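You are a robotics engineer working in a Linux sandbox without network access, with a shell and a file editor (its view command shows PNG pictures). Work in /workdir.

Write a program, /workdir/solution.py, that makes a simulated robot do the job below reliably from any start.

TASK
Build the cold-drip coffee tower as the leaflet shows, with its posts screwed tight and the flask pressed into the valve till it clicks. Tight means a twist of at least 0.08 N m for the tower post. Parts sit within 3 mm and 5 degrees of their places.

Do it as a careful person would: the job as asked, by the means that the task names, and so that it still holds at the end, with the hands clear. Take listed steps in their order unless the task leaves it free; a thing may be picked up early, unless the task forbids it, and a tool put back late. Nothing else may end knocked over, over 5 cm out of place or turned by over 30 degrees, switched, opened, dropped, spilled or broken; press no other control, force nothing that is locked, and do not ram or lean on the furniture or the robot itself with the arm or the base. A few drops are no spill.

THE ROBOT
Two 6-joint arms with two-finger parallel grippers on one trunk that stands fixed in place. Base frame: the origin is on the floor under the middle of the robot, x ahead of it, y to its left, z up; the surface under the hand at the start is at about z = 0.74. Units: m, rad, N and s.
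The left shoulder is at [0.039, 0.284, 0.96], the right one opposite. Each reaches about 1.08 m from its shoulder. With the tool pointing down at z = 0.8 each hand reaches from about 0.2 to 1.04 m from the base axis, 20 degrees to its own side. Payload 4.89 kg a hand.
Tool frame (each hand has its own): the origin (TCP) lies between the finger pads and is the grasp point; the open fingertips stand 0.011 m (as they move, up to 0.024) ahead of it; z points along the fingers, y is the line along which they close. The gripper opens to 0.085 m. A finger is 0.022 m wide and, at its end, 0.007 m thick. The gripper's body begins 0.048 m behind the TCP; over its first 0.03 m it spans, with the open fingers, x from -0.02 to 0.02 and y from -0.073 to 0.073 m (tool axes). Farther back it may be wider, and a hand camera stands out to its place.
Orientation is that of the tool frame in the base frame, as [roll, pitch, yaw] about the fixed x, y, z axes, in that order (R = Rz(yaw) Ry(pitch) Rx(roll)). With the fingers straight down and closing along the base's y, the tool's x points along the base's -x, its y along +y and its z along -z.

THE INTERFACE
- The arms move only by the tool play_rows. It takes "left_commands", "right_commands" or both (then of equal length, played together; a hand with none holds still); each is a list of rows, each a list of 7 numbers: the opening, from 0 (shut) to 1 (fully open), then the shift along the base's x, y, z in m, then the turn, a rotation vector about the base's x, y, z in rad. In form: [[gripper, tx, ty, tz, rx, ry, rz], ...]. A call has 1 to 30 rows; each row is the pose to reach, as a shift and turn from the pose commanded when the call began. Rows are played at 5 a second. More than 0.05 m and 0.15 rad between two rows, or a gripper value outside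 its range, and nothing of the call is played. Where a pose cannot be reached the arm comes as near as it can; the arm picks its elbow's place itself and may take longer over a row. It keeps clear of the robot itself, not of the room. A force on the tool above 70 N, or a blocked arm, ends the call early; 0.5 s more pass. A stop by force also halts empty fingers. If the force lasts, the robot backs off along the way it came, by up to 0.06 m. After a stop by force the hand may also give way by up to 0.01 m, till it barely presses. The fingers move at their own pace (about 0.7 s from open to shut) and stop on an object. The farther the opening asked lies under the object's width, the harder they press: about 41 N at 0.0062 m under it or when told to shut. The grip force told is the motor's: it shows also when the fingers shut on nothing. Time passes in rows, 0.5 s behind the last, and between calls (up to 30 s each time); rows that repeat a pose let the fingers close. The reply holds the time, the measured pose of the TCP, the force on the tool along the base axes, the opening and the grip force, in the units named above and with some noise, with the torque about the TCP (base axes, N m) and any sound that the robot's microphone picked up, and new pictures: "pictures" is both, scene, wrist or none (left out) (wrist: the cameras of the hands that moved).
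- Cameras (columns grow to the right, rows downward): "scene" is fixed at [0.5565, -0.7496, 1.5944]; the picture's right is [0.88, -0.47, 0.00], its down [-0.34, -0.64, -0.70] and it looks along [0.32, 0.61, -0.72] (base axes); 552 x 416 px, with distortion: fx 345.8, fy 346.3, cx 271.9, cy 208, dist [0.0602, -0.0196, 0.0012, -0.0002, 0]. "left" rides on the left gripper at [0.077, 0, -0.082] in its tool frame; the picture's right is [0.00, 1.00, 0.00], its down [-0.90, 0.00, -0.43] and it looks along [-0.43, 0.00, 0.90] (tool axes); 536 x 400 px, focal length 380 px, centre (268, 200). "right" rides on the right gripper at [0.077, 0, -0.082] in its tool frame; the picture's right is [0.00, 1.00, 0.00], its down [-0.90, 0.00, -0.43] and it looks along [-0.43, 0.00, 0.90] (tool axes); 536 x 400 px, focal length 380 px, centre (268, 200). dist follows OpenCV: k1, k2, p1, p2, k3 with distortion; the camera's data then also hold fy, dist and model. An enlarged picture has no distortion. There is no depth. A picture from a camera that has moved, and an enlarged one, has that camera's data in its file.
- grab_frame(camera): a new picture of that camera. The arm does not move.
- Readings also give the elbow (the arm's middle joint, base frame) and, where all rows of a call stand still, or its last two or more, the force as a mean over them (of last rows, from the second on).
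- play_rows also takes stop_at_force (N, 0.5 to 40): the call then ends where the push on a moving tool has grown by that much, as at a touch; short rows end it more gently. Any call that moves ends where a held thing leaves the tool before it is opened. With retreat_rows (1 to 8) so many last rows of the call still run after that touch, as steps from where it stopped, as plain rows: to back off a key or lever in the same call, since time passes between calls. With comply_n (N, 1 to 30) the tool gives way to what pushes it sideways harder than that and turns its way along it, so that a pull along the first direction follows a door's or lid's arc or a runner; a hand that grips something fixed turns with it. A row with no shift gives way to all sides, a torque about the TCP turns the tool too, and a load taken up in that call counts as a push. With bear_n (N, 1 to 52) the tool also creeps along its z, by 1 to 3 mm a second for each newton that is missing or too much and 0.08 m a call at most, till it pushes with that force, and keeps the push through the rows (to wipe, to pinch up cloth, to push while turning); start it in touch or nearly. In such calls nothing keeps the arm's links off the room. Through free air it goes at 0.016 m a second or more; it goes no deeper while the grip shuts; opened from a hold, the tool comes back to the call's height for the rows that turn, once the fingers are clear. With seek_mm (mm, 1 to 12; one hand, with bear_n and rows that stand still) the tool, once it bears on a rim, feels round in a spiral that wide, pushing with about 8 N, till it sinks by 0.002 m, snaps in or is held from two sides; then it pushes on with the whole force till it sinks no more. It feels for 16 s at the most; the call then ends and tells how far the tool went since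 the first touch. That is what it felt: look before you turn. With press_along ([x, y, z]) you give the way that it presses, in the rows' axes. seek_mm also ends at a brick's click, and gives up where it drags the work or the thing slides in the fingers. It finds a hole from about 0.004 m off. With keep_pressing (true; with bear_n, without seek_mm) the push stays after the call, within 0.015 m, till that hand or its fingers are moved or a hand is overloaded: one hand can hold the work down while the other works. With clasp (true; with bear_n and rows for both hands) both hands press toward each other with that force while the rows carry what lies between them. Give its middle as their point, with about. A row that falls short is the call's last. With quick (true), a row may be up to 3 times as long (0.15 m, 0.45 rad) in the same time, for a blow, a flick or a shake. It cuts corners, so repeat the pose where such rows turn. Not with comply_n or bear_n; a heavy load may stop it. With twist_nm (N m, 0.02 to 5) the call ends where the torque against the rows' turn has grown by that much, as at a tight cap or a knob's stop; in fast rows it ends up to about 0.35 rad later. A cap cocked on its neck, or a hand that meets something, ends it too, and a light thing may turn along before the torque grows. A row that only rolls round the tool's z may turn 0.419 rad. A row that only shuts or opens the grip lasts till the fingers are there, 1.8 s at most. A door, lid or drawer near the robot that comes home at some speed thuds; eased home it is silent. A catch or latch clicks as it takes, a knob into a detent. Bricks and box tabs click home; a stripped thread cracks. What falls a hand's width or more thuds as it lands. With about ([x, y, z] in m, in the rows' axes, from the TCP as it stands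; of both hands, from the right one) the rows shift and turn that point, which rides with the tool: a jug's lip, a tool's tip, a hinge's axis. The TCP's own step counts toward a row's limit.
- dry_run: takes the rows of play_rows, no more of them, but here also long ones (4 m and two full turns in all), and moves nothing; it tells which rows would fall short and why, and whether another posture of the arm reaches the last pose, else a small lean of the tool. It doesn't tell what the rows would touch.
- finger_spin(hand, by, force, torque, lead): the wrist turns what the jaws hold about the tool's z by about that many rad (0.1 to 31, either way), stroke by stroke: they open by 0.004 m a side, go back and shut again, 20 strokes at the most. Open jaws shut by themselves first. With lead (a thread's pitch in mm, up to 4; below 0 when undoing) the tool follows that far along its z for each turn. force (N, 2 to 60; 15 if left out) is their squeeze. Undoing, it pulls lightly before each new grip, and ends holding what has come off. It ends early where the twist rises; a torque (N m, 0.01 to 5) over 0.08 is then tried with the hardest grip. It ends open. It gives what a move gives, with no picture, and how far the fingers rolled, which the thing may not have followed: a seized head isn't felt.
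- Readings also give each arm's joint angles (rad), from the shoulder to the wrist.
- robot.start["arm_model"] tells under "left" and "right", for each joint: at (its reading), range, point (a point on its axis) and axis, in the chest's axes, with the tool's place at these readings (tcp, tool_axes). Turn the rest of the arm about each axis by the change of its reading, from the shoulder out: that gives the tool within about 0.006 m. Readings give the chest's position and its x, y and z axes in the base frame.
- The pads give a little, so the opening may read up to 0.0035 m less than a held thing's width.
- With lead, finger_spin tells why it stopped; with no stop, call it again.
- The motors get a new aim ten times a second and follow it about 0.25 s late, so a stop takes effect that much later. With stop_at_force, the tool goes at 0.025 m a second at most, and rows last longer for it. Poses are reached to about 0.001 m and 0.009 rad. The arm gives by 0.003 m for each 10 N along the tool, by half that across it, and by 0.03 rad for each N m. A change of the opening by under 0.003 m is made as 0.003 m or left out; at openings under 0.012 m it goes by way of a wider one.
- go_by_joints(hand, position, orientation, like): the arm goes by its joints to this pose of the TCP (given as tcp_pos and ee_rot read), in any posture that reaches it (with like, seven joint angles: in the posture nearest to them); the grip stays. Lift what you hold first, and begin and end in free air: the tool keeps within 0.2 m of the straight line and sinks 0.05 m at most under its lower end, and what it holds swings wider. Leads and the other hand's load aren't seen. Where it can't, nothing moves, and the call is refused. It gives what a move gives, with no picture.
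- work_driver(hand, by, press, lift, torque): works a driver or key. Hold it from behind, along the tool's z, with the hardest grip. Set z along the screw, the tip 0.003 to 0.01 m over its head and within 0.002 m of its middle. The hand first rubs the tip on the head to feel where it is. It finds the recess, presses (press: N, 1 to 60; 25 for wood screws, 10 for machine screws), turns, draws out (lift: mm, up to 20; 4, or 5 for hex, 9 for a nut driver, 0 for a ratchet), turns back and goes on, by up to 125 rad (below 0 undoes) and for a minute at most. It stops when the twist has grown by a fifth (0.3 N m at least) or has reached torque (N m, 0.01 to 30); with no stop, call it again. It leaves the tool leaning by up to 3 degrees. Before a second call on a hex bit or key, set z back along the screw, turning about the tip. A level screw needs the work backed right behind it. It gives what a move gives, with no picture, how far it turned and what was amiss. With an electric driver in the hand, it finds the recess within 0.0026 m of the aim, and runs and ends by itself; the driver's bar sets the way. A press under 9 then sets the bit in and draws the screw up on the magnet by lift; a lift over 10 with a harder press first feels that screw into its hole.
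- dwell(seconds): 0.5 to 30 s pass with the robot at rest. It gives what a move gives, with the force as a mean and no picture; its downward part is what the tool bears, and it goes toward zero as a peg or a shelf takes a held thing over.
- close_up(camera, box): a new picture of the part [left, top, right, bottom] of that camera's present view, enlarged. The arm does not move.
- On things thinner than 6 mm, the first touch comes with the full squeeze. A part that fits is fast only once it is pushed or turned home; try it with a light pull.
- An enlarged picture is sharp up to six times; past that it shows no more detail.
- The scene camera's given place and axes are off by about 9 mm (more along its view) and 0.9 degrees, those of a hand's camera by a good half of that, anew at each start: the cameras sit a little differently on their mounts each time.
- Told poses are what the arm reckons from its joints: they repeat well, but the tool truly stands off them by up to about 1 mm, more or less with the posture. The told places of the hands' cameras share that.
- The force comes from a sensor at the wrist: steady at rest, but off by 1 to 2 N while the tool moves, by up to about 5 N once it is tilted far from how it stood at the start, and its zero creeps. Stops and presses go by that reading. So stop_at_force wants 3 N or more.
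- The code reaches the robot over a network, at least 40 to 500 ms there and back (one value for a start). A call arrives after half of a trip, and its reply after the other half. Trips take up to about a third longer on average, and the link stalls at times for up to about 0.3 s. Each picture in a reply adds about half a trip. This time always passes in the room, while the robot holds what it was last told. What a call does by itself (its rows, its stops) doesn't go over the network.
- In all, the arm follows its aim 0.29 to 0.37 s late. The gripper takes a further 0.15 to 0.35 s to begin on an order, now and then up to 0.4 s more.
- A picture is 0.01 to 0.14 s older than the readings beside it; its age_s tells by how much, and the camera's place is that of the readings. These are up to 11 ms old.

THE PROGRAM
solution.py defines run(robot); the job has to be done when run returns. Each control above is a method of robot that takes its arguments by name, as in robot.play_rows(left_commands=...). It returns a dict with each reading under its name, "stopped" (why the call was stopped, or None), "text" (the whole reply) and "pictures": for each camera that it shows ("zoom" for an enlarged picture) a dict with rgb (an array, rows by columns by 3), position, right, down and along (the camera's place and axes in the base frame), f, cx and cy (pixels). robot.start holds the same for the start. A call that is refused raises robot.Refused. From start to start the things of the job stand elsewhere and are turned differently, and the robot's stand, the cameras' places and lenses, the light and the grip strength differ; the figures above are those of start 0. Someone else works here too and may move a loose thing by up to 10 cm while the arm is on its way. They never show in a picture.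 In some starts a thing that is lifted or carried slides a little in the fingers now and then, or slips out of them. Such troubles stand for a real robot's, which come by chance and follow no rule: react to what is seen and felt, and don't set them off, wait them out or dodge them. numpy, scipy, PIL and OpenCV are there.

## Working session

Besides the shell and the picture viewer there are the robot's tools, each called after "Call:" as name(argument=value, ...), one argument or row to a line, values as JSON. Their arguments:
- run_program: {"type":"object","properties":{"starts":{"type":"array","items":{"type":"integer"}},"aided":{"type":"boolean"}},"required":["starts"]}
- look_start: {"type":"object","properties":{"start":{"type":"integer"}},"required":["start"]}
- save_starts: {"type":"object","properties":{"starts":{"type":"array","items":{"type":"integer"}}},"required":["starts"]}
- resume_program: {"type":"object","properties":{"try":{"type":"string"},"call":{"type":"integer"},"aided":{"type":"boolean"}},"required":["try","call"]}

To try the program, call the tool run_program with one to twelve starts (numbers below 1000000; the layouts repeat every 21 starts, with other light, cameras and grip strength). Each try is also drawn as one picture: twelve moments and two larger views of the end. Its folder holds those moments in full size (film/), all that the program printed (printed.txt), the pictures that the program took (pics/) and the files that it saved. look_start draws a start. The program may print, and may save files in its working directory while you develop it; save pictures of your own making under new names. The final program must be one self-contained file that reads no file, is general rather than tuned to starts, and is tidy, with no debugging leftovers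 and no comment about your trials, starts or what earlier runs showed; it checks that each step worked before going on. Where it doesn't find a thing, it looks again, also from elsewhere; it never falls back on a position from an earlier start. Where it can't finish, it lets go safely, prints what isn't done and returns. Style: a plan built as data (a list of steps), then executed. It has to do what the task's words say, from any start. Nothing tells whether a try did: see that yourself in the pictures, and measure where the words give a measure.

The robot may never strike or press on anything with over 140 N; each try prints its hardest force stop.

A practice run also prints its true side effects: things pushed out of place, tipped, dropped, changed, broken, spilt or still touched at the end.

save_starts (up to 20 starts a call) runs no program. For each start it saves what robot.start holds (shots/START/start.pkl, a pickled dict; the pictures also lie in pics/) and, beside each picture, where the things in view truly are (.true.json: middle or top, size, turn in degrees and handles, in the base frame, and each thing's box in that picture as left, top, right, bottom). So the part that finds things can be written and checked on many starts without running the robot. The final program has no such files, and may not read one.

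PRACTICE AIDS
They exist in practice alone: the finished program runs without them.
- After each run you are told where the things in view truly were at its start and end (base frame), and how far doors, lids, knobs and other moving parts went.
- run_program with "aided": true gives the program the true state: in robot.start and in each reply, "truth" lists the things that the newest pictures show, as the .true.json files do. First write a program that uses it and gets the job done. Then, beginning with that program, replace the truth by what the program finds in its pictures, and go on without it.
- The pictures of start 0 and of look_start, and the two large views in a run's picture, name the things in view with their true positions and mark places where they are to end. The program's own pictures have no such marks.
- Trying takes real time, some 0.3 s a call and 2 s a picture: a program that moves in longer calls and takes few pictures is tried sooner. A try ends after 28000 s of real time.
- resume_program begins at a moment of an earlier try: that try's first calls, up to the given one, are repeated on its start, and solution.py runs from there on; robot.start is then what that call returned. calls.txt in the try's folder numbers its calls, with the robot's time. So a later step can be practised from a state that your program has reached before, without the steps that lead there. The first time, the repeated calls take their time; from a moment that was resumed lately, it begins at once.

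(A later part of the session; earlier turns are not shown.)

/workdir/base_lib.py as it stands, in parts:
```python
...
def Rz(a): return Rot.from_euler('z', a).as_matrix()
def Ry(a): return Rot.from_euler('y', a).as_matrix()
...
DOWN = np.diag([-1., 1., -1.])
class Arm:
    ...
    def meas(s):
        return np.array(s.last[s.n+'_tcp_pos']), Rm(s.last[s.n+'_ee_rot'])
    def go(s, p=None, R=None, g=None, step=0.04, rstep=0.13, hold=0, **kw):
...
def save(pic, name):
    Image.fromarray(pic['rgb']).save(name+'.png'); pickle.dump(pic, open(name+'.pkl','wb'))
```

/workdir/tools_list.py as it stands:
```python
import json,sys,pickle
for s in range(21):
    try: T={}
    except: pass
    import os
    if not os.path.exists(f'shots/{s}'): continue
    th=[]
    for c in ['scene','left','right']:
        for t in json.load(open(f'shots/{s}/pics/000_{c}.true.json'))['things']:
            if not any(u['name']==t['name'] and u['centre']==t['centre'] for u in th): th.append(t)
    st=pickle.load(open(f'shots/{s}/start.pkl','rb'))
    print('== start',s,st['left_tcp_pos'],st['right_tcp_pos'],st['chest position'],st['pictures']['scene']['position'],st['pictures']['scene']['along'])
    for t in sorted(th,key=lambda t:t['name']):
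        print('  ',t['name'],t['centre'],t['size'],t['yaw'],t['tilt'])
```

Call:
run_program(
  starts=[0],
)

```text
start 0: the program ran to its end; ended at 12 s after 31 calls; force stops 0; side effects: none; picture: runs/004_start0/film.png
truly, at the start (base frame, m): weighted tower base middle [0.758, 0.097, 0.752], turned -92.0 degrees; brass finial middle [0.671, -0.321, 0.751], turned -32.0 degrees; brass finial middle [0.794, -0.136, 0.751], turned 18.0 degrees; brass finial middle [0.901, 0.076, 0.751], turned 0.0 degrees; large cup holder middle [0.686, 0.316, 0.747], turned 14.0 degrees; small cup holder middle [0.775, 0.583, 0.747], turned -3.0 degrees; glass carafe middle [0.679, -0.085, 0.79], turned -2.0 degrees; china funnel middle [0.641, -0.194, 0.751], turned 35.0 degrees; grounds cup middle [0.87, -0.302, 0.789], turned 173.0 degrees; drip spreader middle [0.74, -0.367, 0.762], turned -170.0 degrees; drip valve middle [0.83, -0.08, 0.766], turned 63.0 degrees; flask lid middle [0.827, -0.201, 0.75], turned 26.0 degrees; tower post middle [0.893, 0.385, 0.894], turned -110.0 degrees; tower post middle [0.874, 0.334, 0.894], turned -110.0 degrees; tower post middle [0.855, 0.282, 0.894], turned -110.0 degrees; water flask middle [0.571, -0.354, 0.781], turned -107.0 degrees
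truly, at the end (base frame, m): weighted tower base middle [0.758, 0.097, 0.752], turned -92.0 degrees; brass finial middle [0.671, -0.321, 0.751], turned -32.0 degrees; brass finial middle [0.794, -0.136, 0.751], turned 18.0 degrees; brass finial middle [0.901, 0.076, 0.751], turned 0.0 degrees; large cup holder middle [0.686, 0.316, 0.747], turned 14.0 degrees; small cup holder middle [0.775, 0.583, 0.747], turned -3.0 degrees; glass carafe middle [0.679, -0.085, 0.79], turned -2.0 degrees; china funnel middle [0.641, -0.194, 0.751], turned 35.0 degrees; grounds cup middle [0.87, -0.302, 0.789], turned 173.0 degrees; drip spreader middle [0.74, -0.367, 0.762], turned -170.0 degrees; drip valve middle [0.83, -0.08, 0.766], turned 63.0 degrees; flask lid middle [0.827, -0.201, 0.75], turned 26.0 degrees; tower post middle [0.893, 0.385, 0.894], turned -110.0 degrees; tower post middle [0.874, 0.334, 0.894], turned -110.0 degrees; tower post middle [0.855, 0.282, 0.894], turned -110.0 degrees; water flask middle [0.571, -0.354, 0.781], turned -107.0 degrees
```

```bash
cd /workdir; python3 -c "
import numpy as np,pickle
from PIL import Image
d='runs/004_start0/'
M=np.zeros((2100,3300,3),np.uint8)
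for j in range(5):
  for i in range(6):
    p=pickle.load(open(d+f'leaf_{j}_{i}.pkl','rb')); s=p['f']/380.3
    x=int(round(268*s-p['cx']));y=int(round(200*s-p['cy']))
    x=max(x,0);y=max(y,0)
    M[y:y+400,x:x+536]=p['rgb']
M=M[::-1,::-1]
Image.fromarray(M).save('v/leaf.png')
Image.fromarray(M).resize((1650,1050)).save('v/leafs.png')"
```

```text
(no output)
```

View /workdir/v/leafs.png

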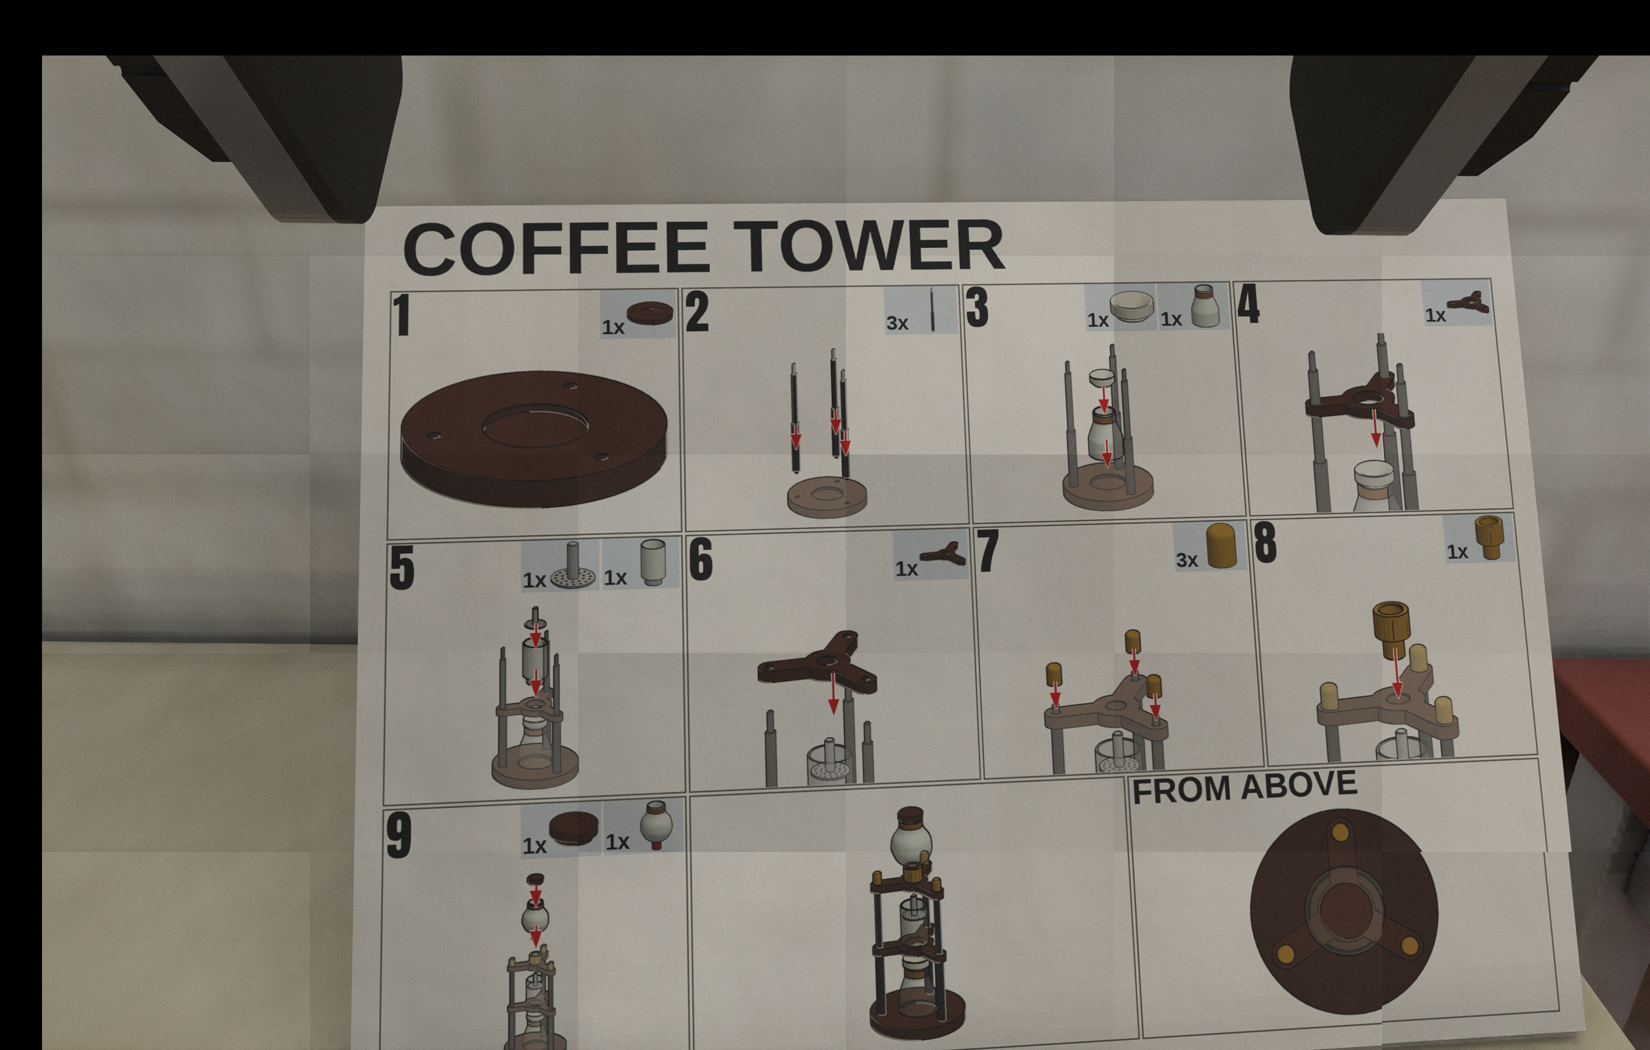

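```bash
cd /workdir; python3 -c "
from PIL import Image, ImageEnhance
M=Image.open('v/leaf.png'); M=ImageEnhance.Brightness(M).enhance(1.4)
M.crop((1360,560,3100,1100)).save('v/l1.png')
M.crop((760,1040,3100,1620)).resize((1872,464)).save('v/l2.png')
M.crop((760,1560,2200,2100)).save('v/l3.png')"
```

```text
(no output)
```

View /workdir/v/l1.png

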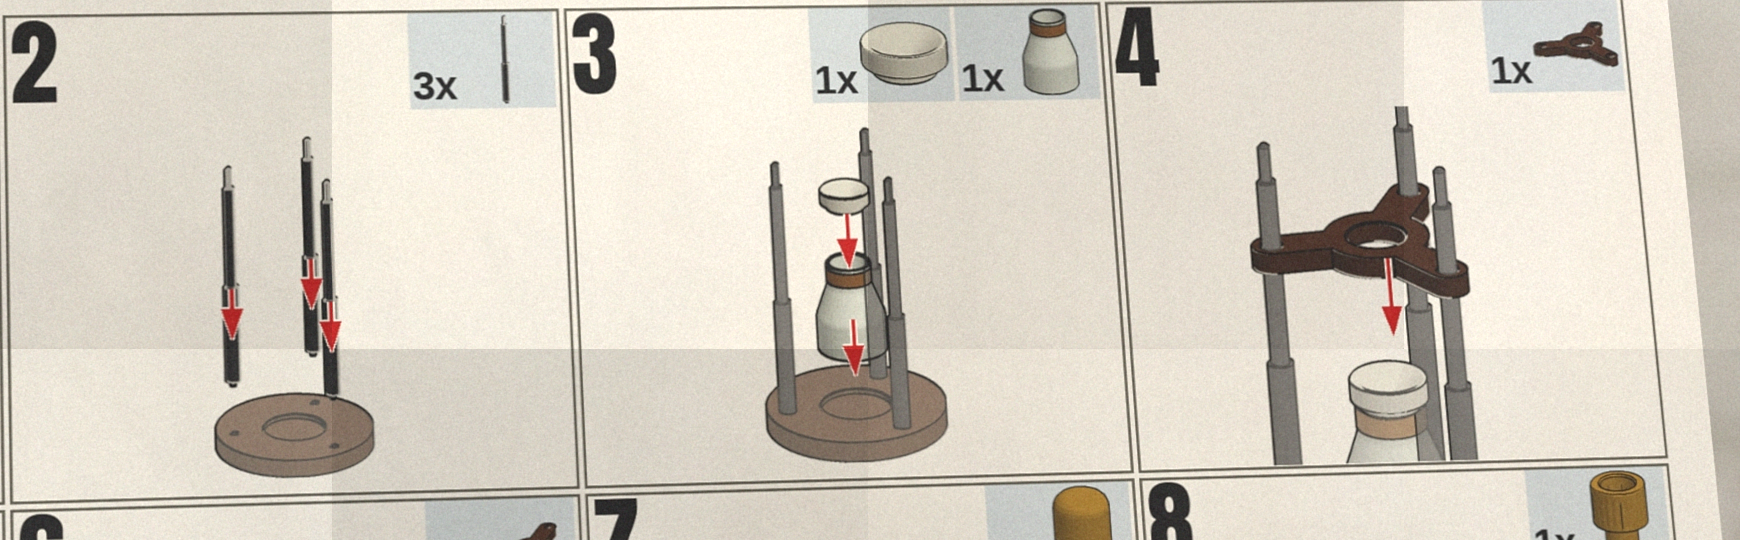

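View /workdir/v/l3.png

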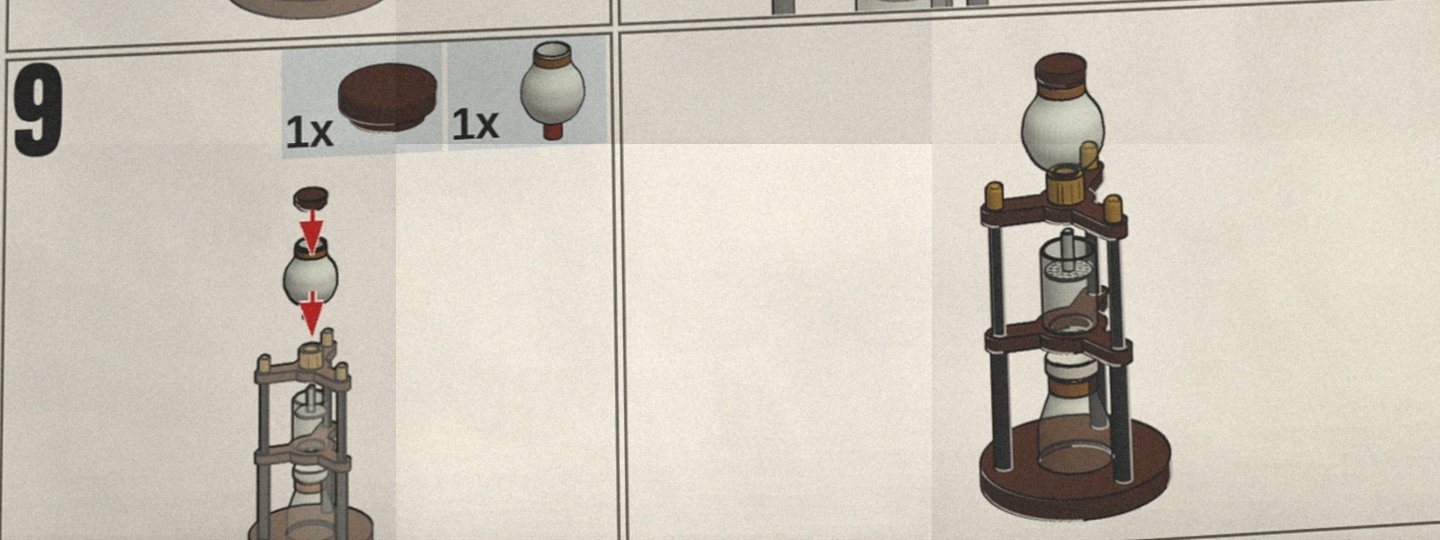

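```bash
cd /workdir
cat > kin.py <<'E'
import numpy as np
from scipy.spatial.transform import Rotation as Rot
SIDE = {'left': 1.0, 'right': -1.0}
SH = np.array([0.06, 0.42, 0.96]); L1, L2, D4, D5, D6 = 0.425, 0.392, 0.134, 0.100, 0.242
LIM = np.array([[-2.967,2.967],[-1.658,1.955],[0.035,2.862],[-1.152,4.765],[-2.967,2.967],[-3.054,3.054]])
def ik(side, p, R, flip=1):
    """mirror left onto right"""
    M = np.diag([1., -SIDE[side], 1.])
    p = M @ p; R = M @ R @ M
    w = p - D6*R[:,2] - np.array([0.06,-0.42,0.96])
    r = np.hypot(w[0], w[1])
    q1 = np.arctan2(w[1], w[0]) - np.arcsin(D4/r)
    u = np.array([np.cos(q1), np.sin(q1), 0]); n = np.array([-u[1], u[0], 0]); z = R[:,2]
    q5 = flip*np.arccos(np.clip(z@n,-1,1))
    pitch = np.arctan2(flip*(z@u), -flip*z[2])
    a = np.cos(pitch)*u + np.sin(pitch)*np.array([0,0,1.])
    w1 = w - D5*a
    x, h = w1@u, w1[2]
    c = (x*x+h*h-L1*L1-L2*L2)/(2*L1*L2)
    if abs(c) > 1: return None
    q3 = np.arccos(c)
    q2 = np.arctan2(x,h) - np.arctan2(L2*np.sin(q3), L1+L2*c)
    q4 = q2+q3+pitch
    q6 = np.arctan2(a@R[:,1]*-1, -(a@R[:,0]))
    return np.array([q1,q2,q3,q4,q5,q6])
if __name__=='__main__':
    import pickle
    for s in range(4):
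        st=pickle.load(open(f'shots/{s}/start.pkl','rb'))
        for h in SIDE:
            print(ik(h,np.array(st[h+'_tcp_pos']),Rot.from_euler('xyz',st[h+'_ee_rot']).as_matrix()).round(3), st[h+'_joint angles'])
    print(ik('right',np.array([0.7996, -0.2499, 1.0802]),Rot.from_euler('xyz',[3.138, 0.593, 3.136]).as_matrix()).round(3),[0.059, 0.386, 0.0, 1.52, 2.499, 1.602, 0.052])
E
python3 kin.py
```

```text
[ 0.156  0.315  1.498  1.812  1.572 -0.156] [0.155, 0.316, 0.0, 1.497, 1.812, 1.571, 0.155]
[-0.011 -0.023  1.778  1.755  1.571  0.011] [-0.01, -0.023, 0.0, 1.778, 1.756, 1.571, -0.01]
[ 0.037  0.266  1.411  1.677  1.57  -0.041] [0.037, 0.267, 0.0, 1.41, 1.676, 1.571, 0.04]
[ 0.123  0.359  1.437  1.797  1.57  -0.123] [0.124, 0.36, 0.0, 1.436, 1.798, 1.571, 0.124]
[ 0.352  0.193  1.384  1.577  1.571 -0.351] [0.351, 0.192, 0.0, 1.386, 1.58, 1.571, 0.351]
[-0.084 -0.056  1.859  1.803  1.569  0.084] [-0.084, -0.056, 0.0, 1.859, 1.803, 1.569, -0.084]
[ 0.074  0.013  1.721  1.734  1.57  -0.074] [0.073, 0.012, 0.0, 1.721, 1.733, 1.571, 0.073]
[ 0.201  0.033  1.624  1.659  1.57  -0.203] [0.202, 0.035, 0.0, 1.621, 1.658, 1.569, 0.202]
[ 0.059  0.386  1.519  2.497  1.603 -0.054] [0.059, 0.386, 0.0, 1.52, 2.499, 1.602, 0.052]
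```

```bash
cd /workdir; sed -i 's/q6 = np.arctan2(a@R\[:,1\]\*-1, /q6 = np.arctan2(a@R[:,1], /' kin.py; cat >> base_lib.py <<'E'
CAMP = np.array([0.077,0,-0.082]); CAMZ = np.array([-0.43,0,0.9029])
def view_pose(target, dist, az, pitch):
    R = Rz(az)@Ry(-pitch)@DOWN
    return np.array(target) - R@(CAMP + dist*CAMZ), R
def proj(pic, P):
    d = np.array(P) - pic['position']; z = d@pic['along']
    return np.array([pic['cx']+pic['f']*(d@pic['right'])/z, pic['cy']+pic['f']*(d@pic['down'])/z]), z
def zoom(robot, cam, pic, P, size, name=None):
    (u,v),z = proj(pic,P); h = max(34, size*pic['f']/z/2); w = h*1.34
    u = np.clip(u,w,536-w); v = np.clip(v,h,400-h)
    p = robot.close_up(camera=cam, box=[int(u-w),int(v-h),int(u+w),int(v+h)])['pictures']['zoom']
    if name: save(p,name)
    return p
E
cat > exp1.py <<'E'
def run(robot):
    T = robot.start['truth']
    def at(n,i=0): return np.array([t for t in T if t['name']==n][i]['centre'])
    R = Arm(robot,'right'); L = Arm(robot,'left')
    def look(A, name, P, size, az, pitch, dist=0.33):
        p,Q = view_pose(P,dist,az,pitch)
        A.go(A.p+[0,0,max(0,1.0-A.p[2])]); A.go([p[0],p[1],max(1.0,p[2])],Q)
        pic = A.go(p,Q,hold=2,pictures='wrist')['pictures'][A.n]
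        save(pic,name+'_w'); zoom(robot,A.n,pic,P,size,name)
        return pic
    L.go([0.5,0.45,1.1])
    for n,i,size in [('brass finial',0,.04),('china funnel',0,.07),('grounds cup',0,.13),('drip spreader',0,.07),('drip valve',0,.075),('flask lid',0,.07),('glass carafe',0,.135),('water flask',0,.13)]:
        az = {'grounds cup':0.5,'drip valve':0.75,'flask lid':0.7,'water flask':0.3}.get(n,0.1)
        look(R,n.replace(' ','_')+'_s',at(n,i),size,az,0.85,0.36)
        look(R,n.replace(' ','_')+'_t',at(n,i),size*0.9,0,-0.25,0.3)
    R.go([0.5,-0.4,1.1],DOWN)
    for n,size in [('weighted tower base',.21),('large cup holder',.18),('small cup holder',.18)]:
        for k,az in enumerate([0,1.5,-1.5]):
            P=at(n)
            if n[0]!='w' and k: continue
            look(L,n.replace(' ','_')+f'_t{k}',P,size,az,-0.3,0.3)
        look(L,n.replace(' ','_')+'_s',at(n),size*.8,-0.2,0.7)
    P = at('tower post',2)
    pic = look(L,'post',P,0.33,-0.3,0.95,0.42)
    for k,z in enumerate([0.78,0.84,0.90,0.96,1.02]): zoom(robot,'left',pic,[P[0],P[1],z],0.07,f'post_{k}')
    # the gripper, seen by the other hand
    L.go([0.62,0.15,1.05],DOWN)
    for k,(yaw,g) in enumerate([(0,1),(0,0),(1.57,1),(1.57,0.55),(1.57,0.15),(1.57,0.0),(-1.57,0.15)]):
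        L.go([0.62,0.15,1.05],Rz(yaw)@DOWN,g=g,hold=5)
        p,Q = view_pose([0.62,0.15,1.15],0.45,1.5708,1.126)
        r = R.go(p,Q,hold=2,pictures='wrist'); pic=r['pictures']['right']; print(k,r['left_gripper_width'],r['left_tcp_pos'],r['left_ee_rot'])
        save(pic,f'grip{k}_w'); zoom(robot,'right',pic,[0.62,0.15,1.11],0.2,f'grip{k}')
E
cat base_lib.py exp1.py > solution.py
```

```text
(no output)
```

Call:
run_program(
  starts=[0],
  aided=true,
)

```text
start 0: the program ran to its end; ended at 209 s after 129 calls; force stops 0; side effects: none; picture: runs/005_start0/film.png
truly, at the start (base frame, m): weighted tower base middle [0.758, 0.097, 0.752], turned -92.0 degrees; brass finial middle [0.671, -0.321, 0.751], turned -32.0 degrees; brass finial middle [0.794, -0.136, 0.751], turned 18.0 degrees; brass finial middle [0.901, 0.076, 0.751], turned 0.0 degrees; large cup holder middle [0.686, 0.316, 0.747], turned 14.0 degrees; small cup holder middle [0.775, 0.583, 0.747], turned -3.0 degrees; glass carafe middle [0.679, -0.085, 0.79], turned -2.0 degrees; china funnel middle [0.641, -0.194, 0.751], turned 35.0 degrees; grounds cup middle [0.87, -0.302, 0.789], turned 173.0 degrees; drip spreader middle [0.74, -0.367, 0.762], turned -170.0 degrees; drip valve middle [0.83, -0.08, 0.766], turned 63.0 degrees; flask lid middle [0.827, -0.201, 0.75], turned 26.0 degrees; tower post middle [0.893, 0.385, 0.894], turned -110.0 degrees; tower post middle [0.874, 0.334, 0.894], turned -110.0 degrees; tower post middle [0.855, 0.282, 0.894], turned -110.0 degrees; water flask middle [0.571, -0.354, 0.781], turned -107.0 degrees
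truly, at the end (base frame, m): weighted tower base middle [0.758, 0.097, 0.752], turned -92.0 degrees; brass finial middle [0.671, -0.321, 0.751], turned -32.0 degrees; brass finial middle [0.794, -0.136, 0.751], turned 18.0 degrees; brass finial middle [0.901, 0.076, 0.751], turned 0.0 degrees; large cup holder middle [0.686, 0.316, 0.747], turned 14.0 degrees; small cup holder middle [0.775, 0.583, 0.747], turned -3.0 degrees; glass carafe middle [0.679, -0.085, 0.79], turned -2.0 degrees; china funnel middle [0.641, -0.194, 0.751], turned 35.0 degrees; grounds cup middle [0.87, -0.302, 0.789], turned 173.0 degrees; drip spreader middle [0.74, -0.367, 0.762], turned -170.0 degrees; drip valve middle [0.83, -0.08, 0.766], turned 63.0 degrees; flask lid middle [0.827, -0.201, 0.75], turned 26.0 degrees; tower post middle [0.893, 0.385, 0.894], turned -110.0 degrees; tower post middle [0.874, 0.334, 0.894], turned -110.0 degrees; tower post middle [0.855, 0.282, 0.894], turned -110.0 degrees; water flask middle [0.571, -0.354, 0.781], turned -107.0 degrees
0 0.0853 [0.62, 0.1499, 1.0499] [-3.14, 0.002, 3.137]
1 0.0 [0.62, 0.1498, 1.0498] [-3.14, 0.002, 3.137]
2 0.0853 [0.6202, 0.1504, 1.0498] [3.142, 0.003, -1.573]
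3 0.0473 [0.6202, 0.1504, 1.0498] [3.142, 0.003, -1.573]
4 0.0124 [0.6202, 0.1504, 1.0498] [3.142, 0.003, -1.573]
5 0.0 [0.6202, 0.1504, 1.0498] [3.142, 0.003, -1.573]
6 0.0128 [0.6199, 0.1502, 1.0497] [-3.138, 0.002, 1.569]
```

```bash
cd /workdir; cat > mont.py <<'E'
import sys,numpy as np
from PIL import Image
def mont(files,out,cols=3,rot=False,scale=1):
    ims=[np.array(Image.open(f).convert('RGB')) for f in files]
    if rot: ims=[i[::-1,::-1] for i in ims]
    h=max(i.shape[0] for i in ims); w=max(i.shape[1] for i in ims)
    rows=(len(ims)+cols-1)//cols
    M=np.zeros((rows*h,cols*w,3),np.uint8)
    for k,i in enumerate(ims): M[k//cols*h:k//cols*h+i.shape[0],k%cols*w:k%cols*w+i.shape[1]]=i
    I=Image.fromarray(M)
    if scale!=1: I=I.resize((int(I.width*scale),int(I.height*scale)),Image.LANCZOS)
    I.save(out)
if __name__=='__main__':
    a=sys.argv[1:]; mont(a[3:],a[0],int(a[1]),'r' in a[2],float(a[2].strip('r') or 1))
E
d=runs/005_start0; python3 mont.py v/a.png 3 r $d/{brass_finial,china_funnel,grounds_cup,drip_spreader,drip_valve,flask_lid,glass_carafe,water_flask,weighted_tower_base}_s.png;  python3 mont.py v/b.png 3 r $d/{brass_finial,china_funnel,grounds_cup,drip_spreader,drip_valve,flask_lid,glass_carafe,water_flask}_t.png $d/weighted_tower_base_t0.png
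```

```text
(no output)
```

View /workdir/v/a.png

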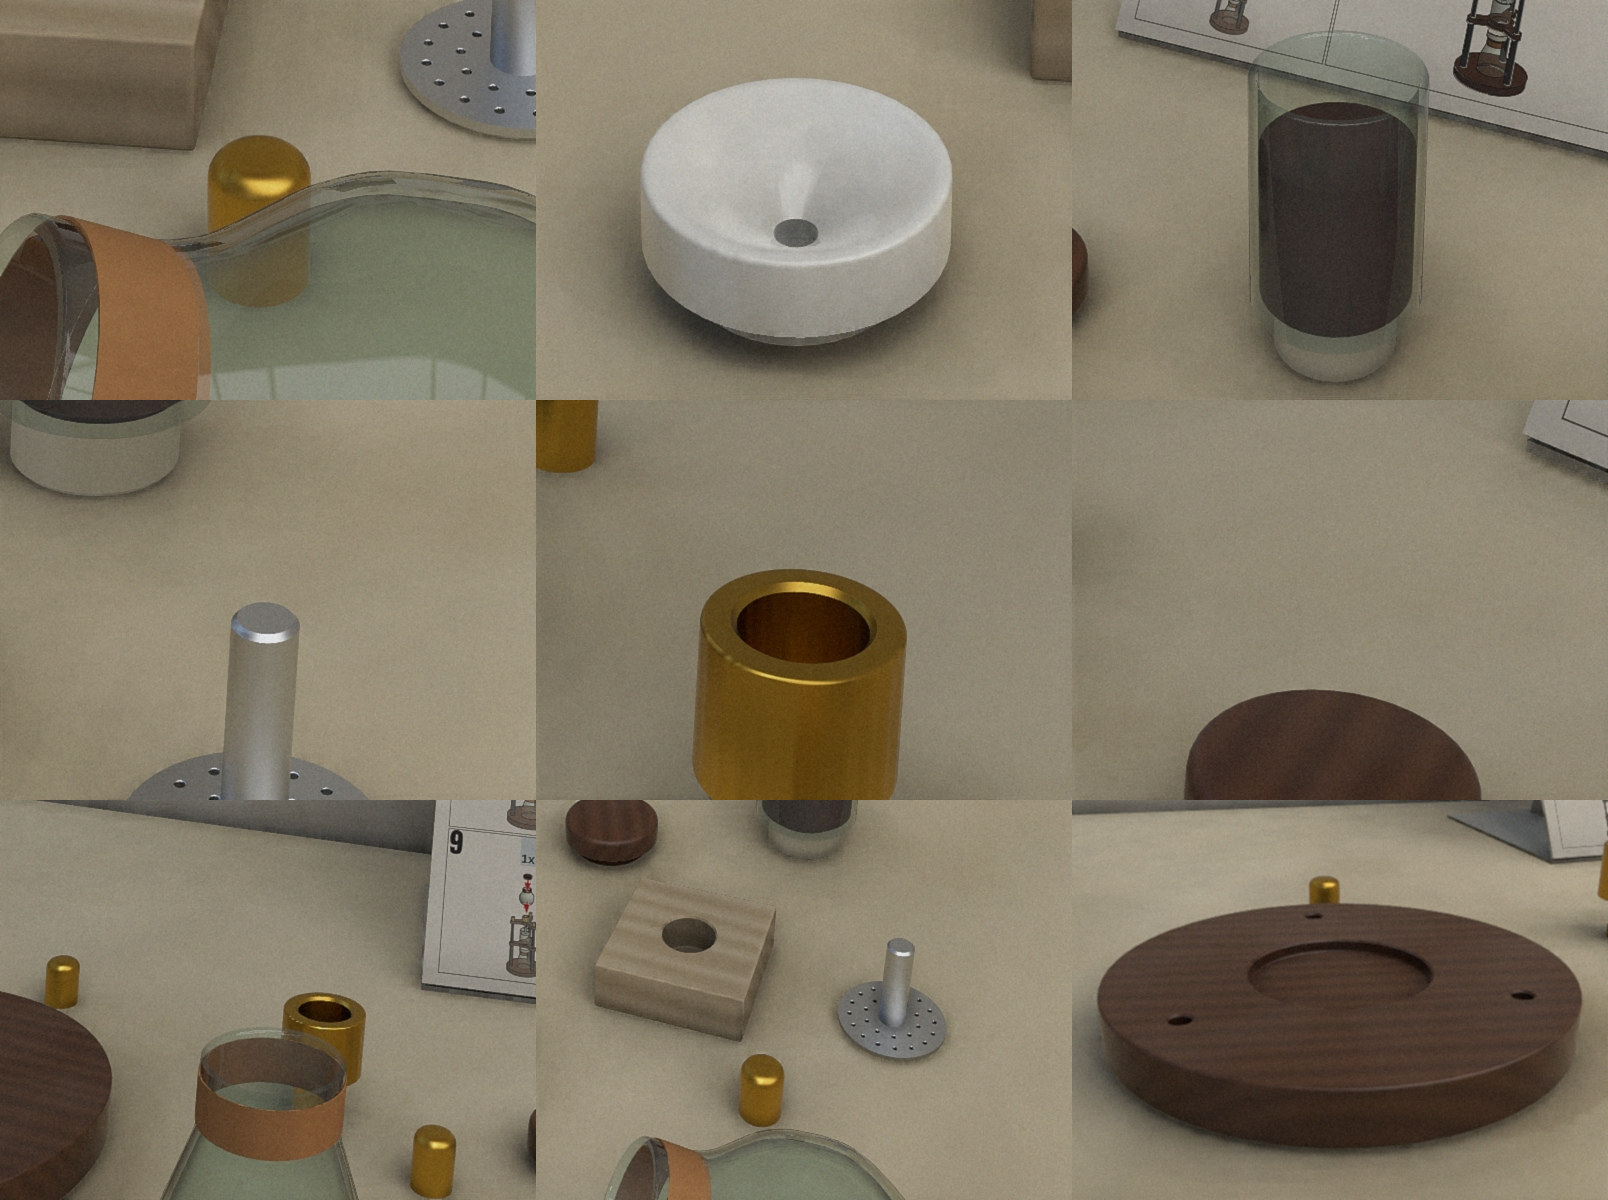

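View /workdir/v/b.png

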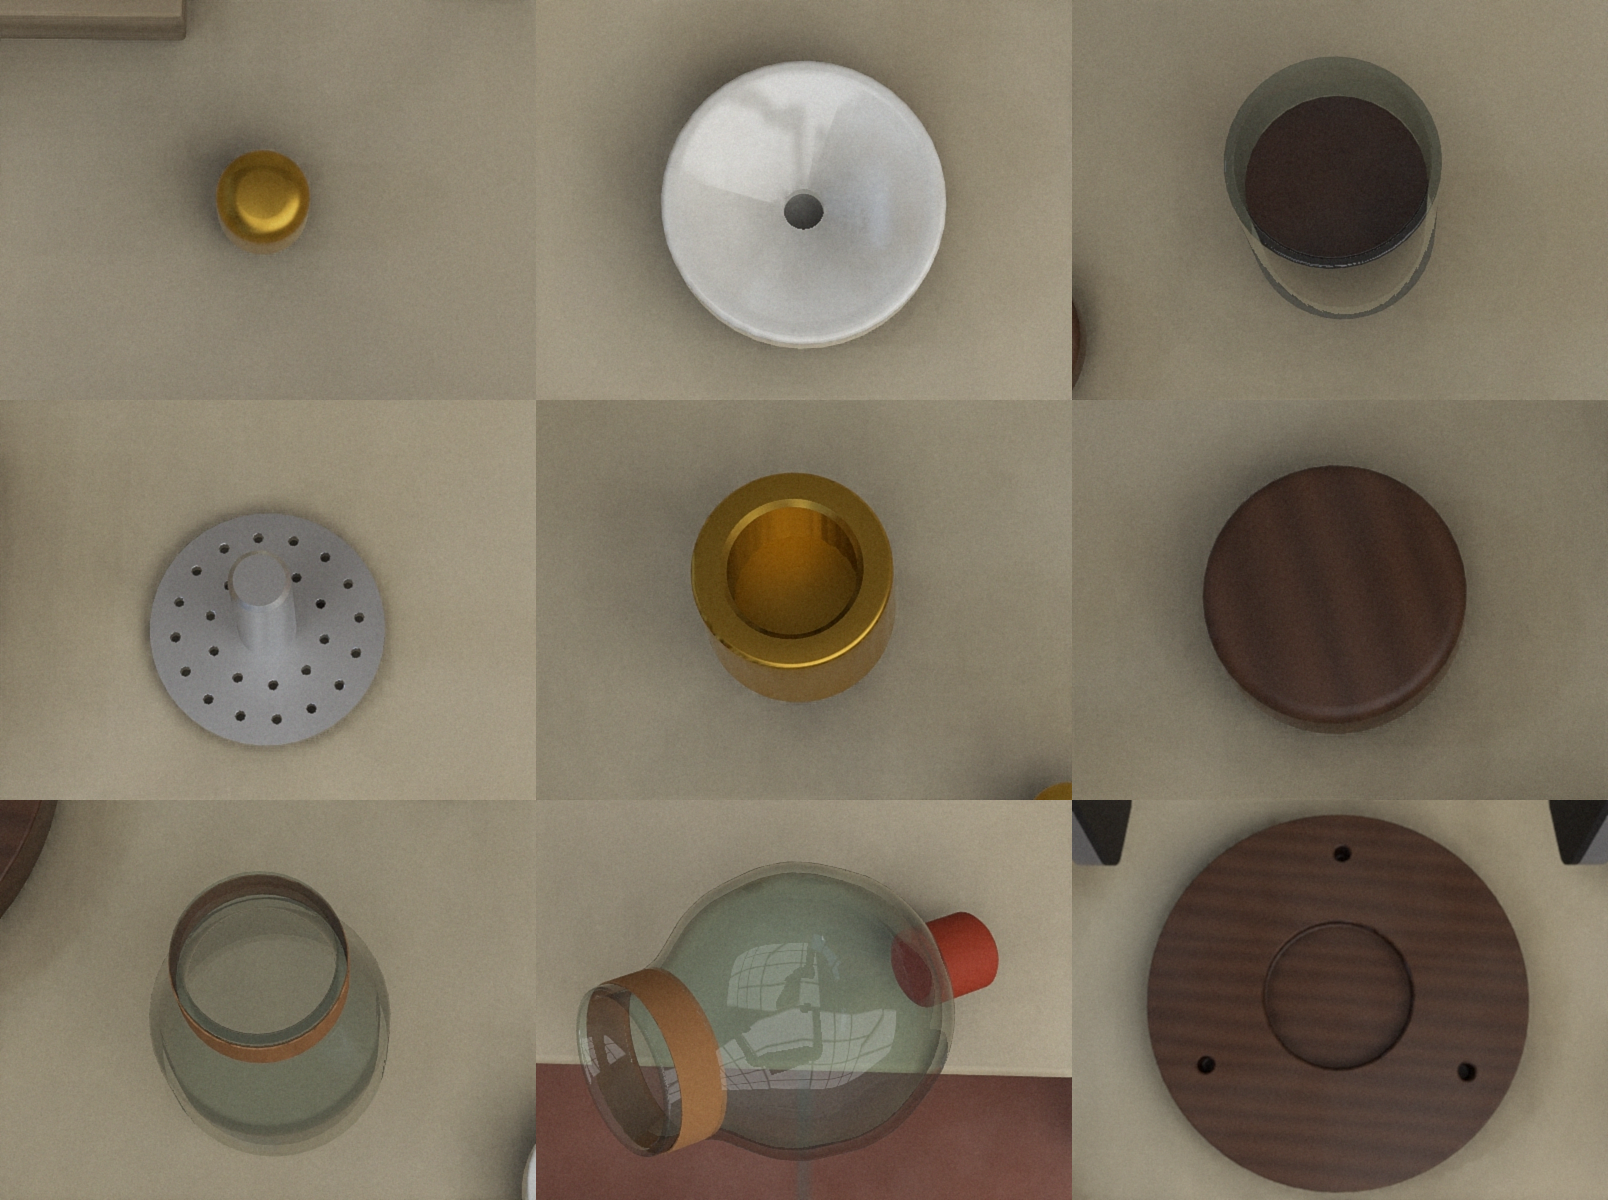

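```bash
cd /workdir; d=runs/005_start0; python3 mont.py v/a.png 3 r $d/{large,small}_cup_holder_t0.png $d/post_w.png $d/post_{0,2,4}.png;  python3 mont.py v/b.png 3 r $d/grip{0,2,4}_w.png $d/grip{1,2,4}.png
```

```text
(no output)
```

View /workdir/v/a.png

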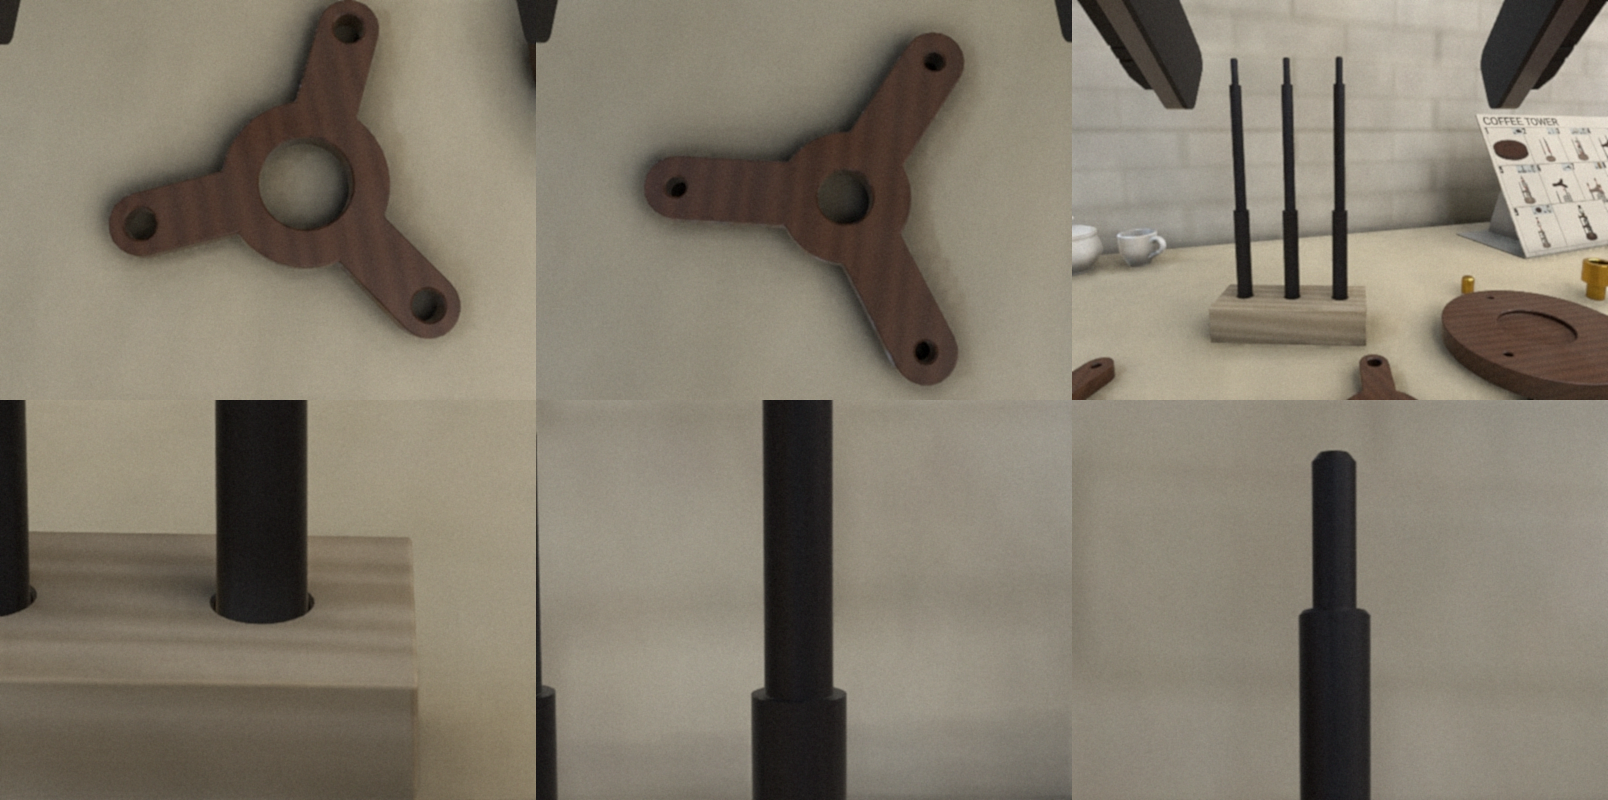

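View /workdir/v/b.png

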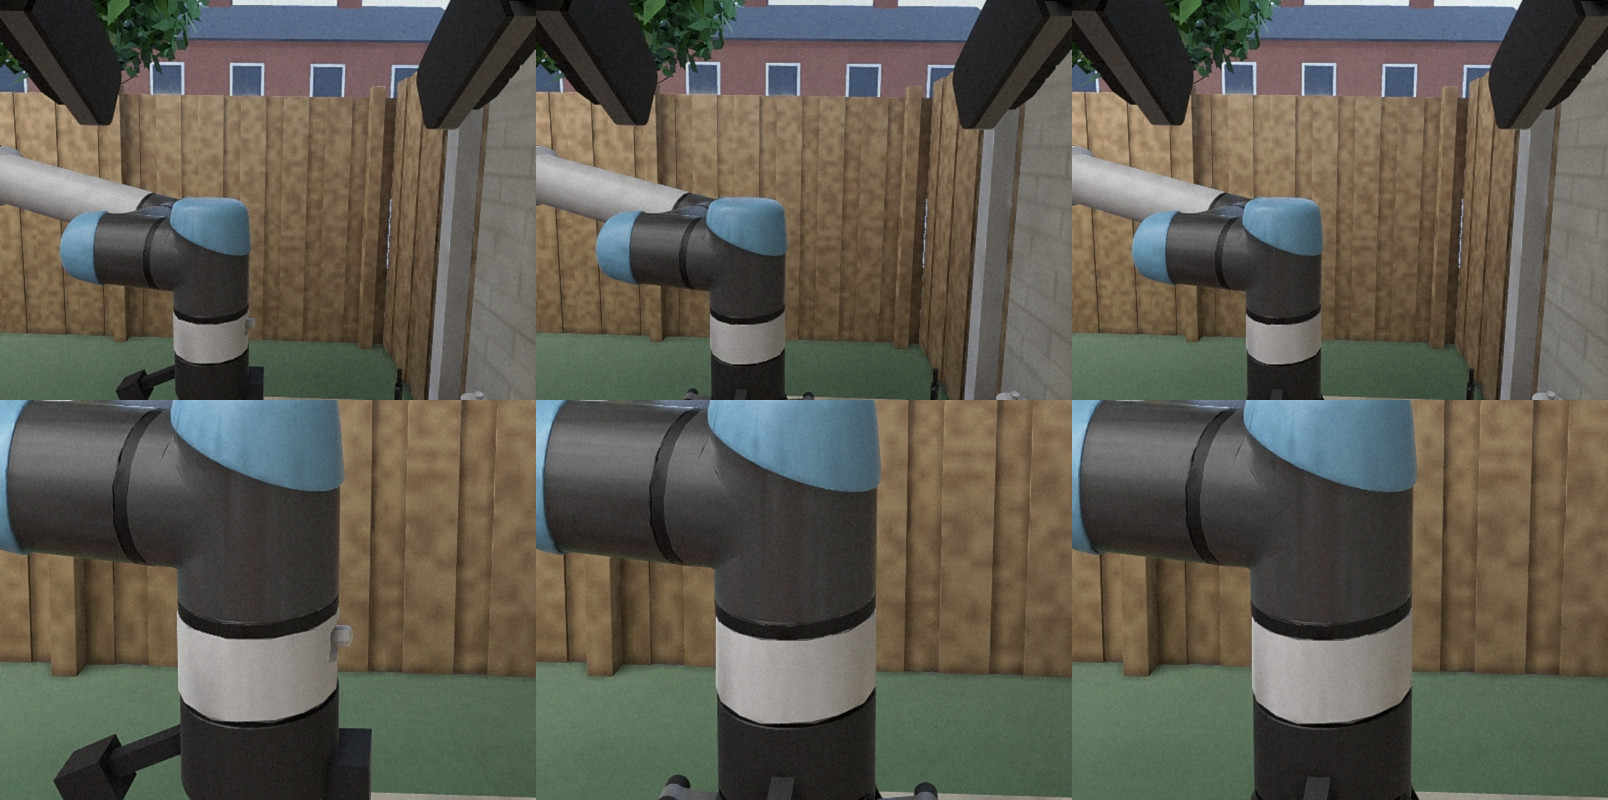

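```bash
cd /workdir; cat > t.py <<'E'
from base_lib import *
from kin import ik
import glob
def tool(pic):
    C=np.array([pic['right'],pic['down'],pic['along']]).T
    Ct=np.array([[0,1,0],[-.9029,0,-.43],[-.43,0,.9029]]).T
    R=C@Ct.T; return pic['position']-R@CAMP,R
for n,P,az,pi,d in [('drip_spreader_s',[0.74,-0.367,0.762],.1,.85,.36),('drip_valve_s',[0.83,-0.08,0.766],.75,.85,.36),('flask_lid_s',[0.827,-0.201,0.75],.7,.85,.36),('glass_carafe_s',[0.679,-0.085,0.79],.1,.85,.36),('water_flask_s',[0.571,-0.354,0.781],.3,.85,.36),('grip0',[0.62,0.15,1.15],1.5708,1.126,.45),('china_funnel_s',[0.641,-0.194,0.751],.1,.85,.36),('brass_finial_s',[0.671,-0.321,0.751],.1,.85,.36)]:
    pic=pickle.load(open(f'runs/005_start0/{n}_w.pkl','rb')); p,R=tool(pic); p0,R0=view_pose(P,d,az,pi)
    print(n,p0.round(3),p.round(3),Rot.from_matrix(R@R0.T).as_rotvec().round(3),ik('right',p0,R0).round(2),ik('right',p,R).round(2))
E
python3 t.py; sed -n 1,30p runs/005_start0/calls.txt
```

```text
drip_spreader_s [ 0.507 -0.39   0.864] [ 0.476 -0.407  1.023] [-0.026 -0.168  0.068] [-0.48  0.43  2.76  3.95  1.14 -0.41] [-0.75 -0.5   2.77  3.07  0.85 -0.63]
drip_valve_s [ 0.659 -0.239  0.868] [ 0.628 -0.256  1.028] [ 0.088 -0.149  0.064] [-0.17  0.52  2.21  3.33  0.93 -0.71] [-0.28  0.13  2.26  3.06  0.73 -0.81]
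flask_lid_s [ 0.648 -0.352  0.852] [ 0.609 -0.376  1.011] [ 0.092 -0.201  0.099] [-0.41  0.5   2.28  3.25  0.83 -0.93] [-0.58  0.07  2.34  2.81  0.56 -1.2 ]
glass_carafe_s [ 0.446 -0.108  0.892] [ 0.408 -0.132  1.051] [-0.036 -0.215  0.1  ] [0.58 0.37 2.49 3.65 1.92 0.33] [ 0.59 -0.12  2.55  3.45  1.95  0.15]
water_flask_s [ 0.348 -0.423  0.883] [ 0.408 -0.346  1.114] [-0.035  0.107  0.018] [nan nan nan nan nan nan] [-0.64 -0.92  2.42  1.98  0.99 -0.81]
grip0 [ 0.62  -0.193  1.184] [ 0.679 -0.116  1.416] [-0.113 -0.007  0.018] [-0.23  0.15  1.54  1.26  0.5  -2.06] [-0.06  0.46  0.53  0.88  0.56 -1.71]
china_funnel_s [ 0.408 -0.217  0.853] [ 0.409 -0.218  1.   ] [ 0.007  0.001 -0.002] [0.27 0.55 2.79 4.19 1.7  0.11] [ 0.26 -0.32  2.68  3.2   1.69  0.11]
brass_finial_s [ 0.438 -0.344  0.853] [ 0.439 -0.344  1.   ] [ 0.005  0.    -0.001] [-0.43  0.69  2.95  4.41  1.18 -0.37] [-0.43 -0.6   2.77  2.95  1.18 -0.37]
1 2.3 s play_rows
2 3.2 s play_rows
3 5.3 s play_rows
4 6.2 s play_rows
5 6.5 s close_up
6 8.2 s play_rows
7 10.7 s play_rows
8 12.2 s play_rows
9 12.4 s close_up
10 13.7 s play_rows
11 16.2 s play_rows
12 18.1 s play_rows
13 18.4 s close_up
14 20.1 s play_rows
15 23.5 s play_rows
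16 25.8 s play_rows
17 26.1 s close_up
18 27.5 s play_rows
19 30.2 s play_rows
20 31.9 s play_rows
21 32.2 s close_up
22 33.7 s play_rows
23 36.7 s play_rows
24 38.0 s play_rows
25 38.3 s close_up
26 39.6 s play_rows
27 42.6 s play_rows
28 44.1 s play_rows
29 44.4 s close_up
30 46.1 s play_rows/workdir/kin.py:12: RuntimeWarning: invalid value encountered in arcsin
  q1 = np.arctan2(w[1], w[0]) - np.arcsin(D4/r)
```

```bash
cd /workdir; cat > exp1.py <<'E'
def run(robot):
    R = Arm(robot,'right'); L = Arm(robot,'left')
    def dry(A,p,Q):
        row=[1,*(np.array(p)-A.p),*Rot.from_matrix(Q@A.R.T).as_rotvec()]
        r=robot.dry_run(**{A.n+'_commands':[[float(x) for x in row]]})
        print(np.round(p,3), None if ik(A.n,np.array(p),Q) is None else ik(A.n,np.array(p),Q).round(2), r['text'], [k for k in r])
    for P,az,pi,d in [([0.74,-0.367,0.762],.1,.85,.36),([0.83,-0.08,0.766],.75,.85,.36),([0.62,0.15,1.15],1.5708,1.126,.45)]:
        dry(R,*view_pose(P,d,az,pi))
    for p,az,pi in [([0.7,-0.3,0.76],0,0),([0.7,-0.3,0.76],0,0.5),([0.7,-0.3,0.76],0,0.9),([0.9,-0.3,0.85],0,1.5),([0.7,-0.3,0.95],0,1.5),([1.0,-0.3,1.05],0,0),([0.9,-0.3,1.05],0,0),([0.7,-0.3,0.7],0,0)]:
        dry(R,p,Rz(az)@Ry(-pi)@DOWN)
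    r=R.go([0.98,-0.4,1.1]); print(r['text'],r['stopped'])
    r=robot.play_rows(right_commands=[[1,-0.04,0,0,0,0,0]]*3); print(r['right_tcp_pos'],r['right_ee_rot'])
    R.last=r; R.p,R.R=R.meas()
    L.go([0.5,0.45,1.1])
    sc=robot.start['pictures']['scene']
    al=sc['along']; P=sc['position']+0.62*al
    z=np.array(sc['down']); x=np.array(sc['right']); y=np.cross(z,x); Q=np.array([-x,-y,z]).T
    print(P,Q)
    P=np.array([0.70,-0.42,1.10])
    for k,(yaw,g) in enumerate([(0,1),(1.57,1),(1.57,0.55),(1.57,0.15),(1.57,0.0)]):
        r=R.go(P,Q@Rz(yaw),g=g,hold=5,pictures='scene'); pic=r['pictures']['scene']
        print(r['stopped'],r['right_tcp_pos'],r['right_ee_rot'],r['right_gripper_width'],r['right_joint angles'])
        save(pic,f'g{k}w')
        (u,v),zz=proj(pic,P-0.06*z); 
        q=robot.close_up(camera='scene',box=[int(u-67),int(v-50),int(u+67),int(v+50)])['pictures']['zoom']; q['tcp']=R.meas(); save(q,f'g{k}')
E
sed '/^if __name__/,$d' kin.py > k.py; cat base_lib.py k.py exp1.py > solution.py
```

```text
(no output)
```

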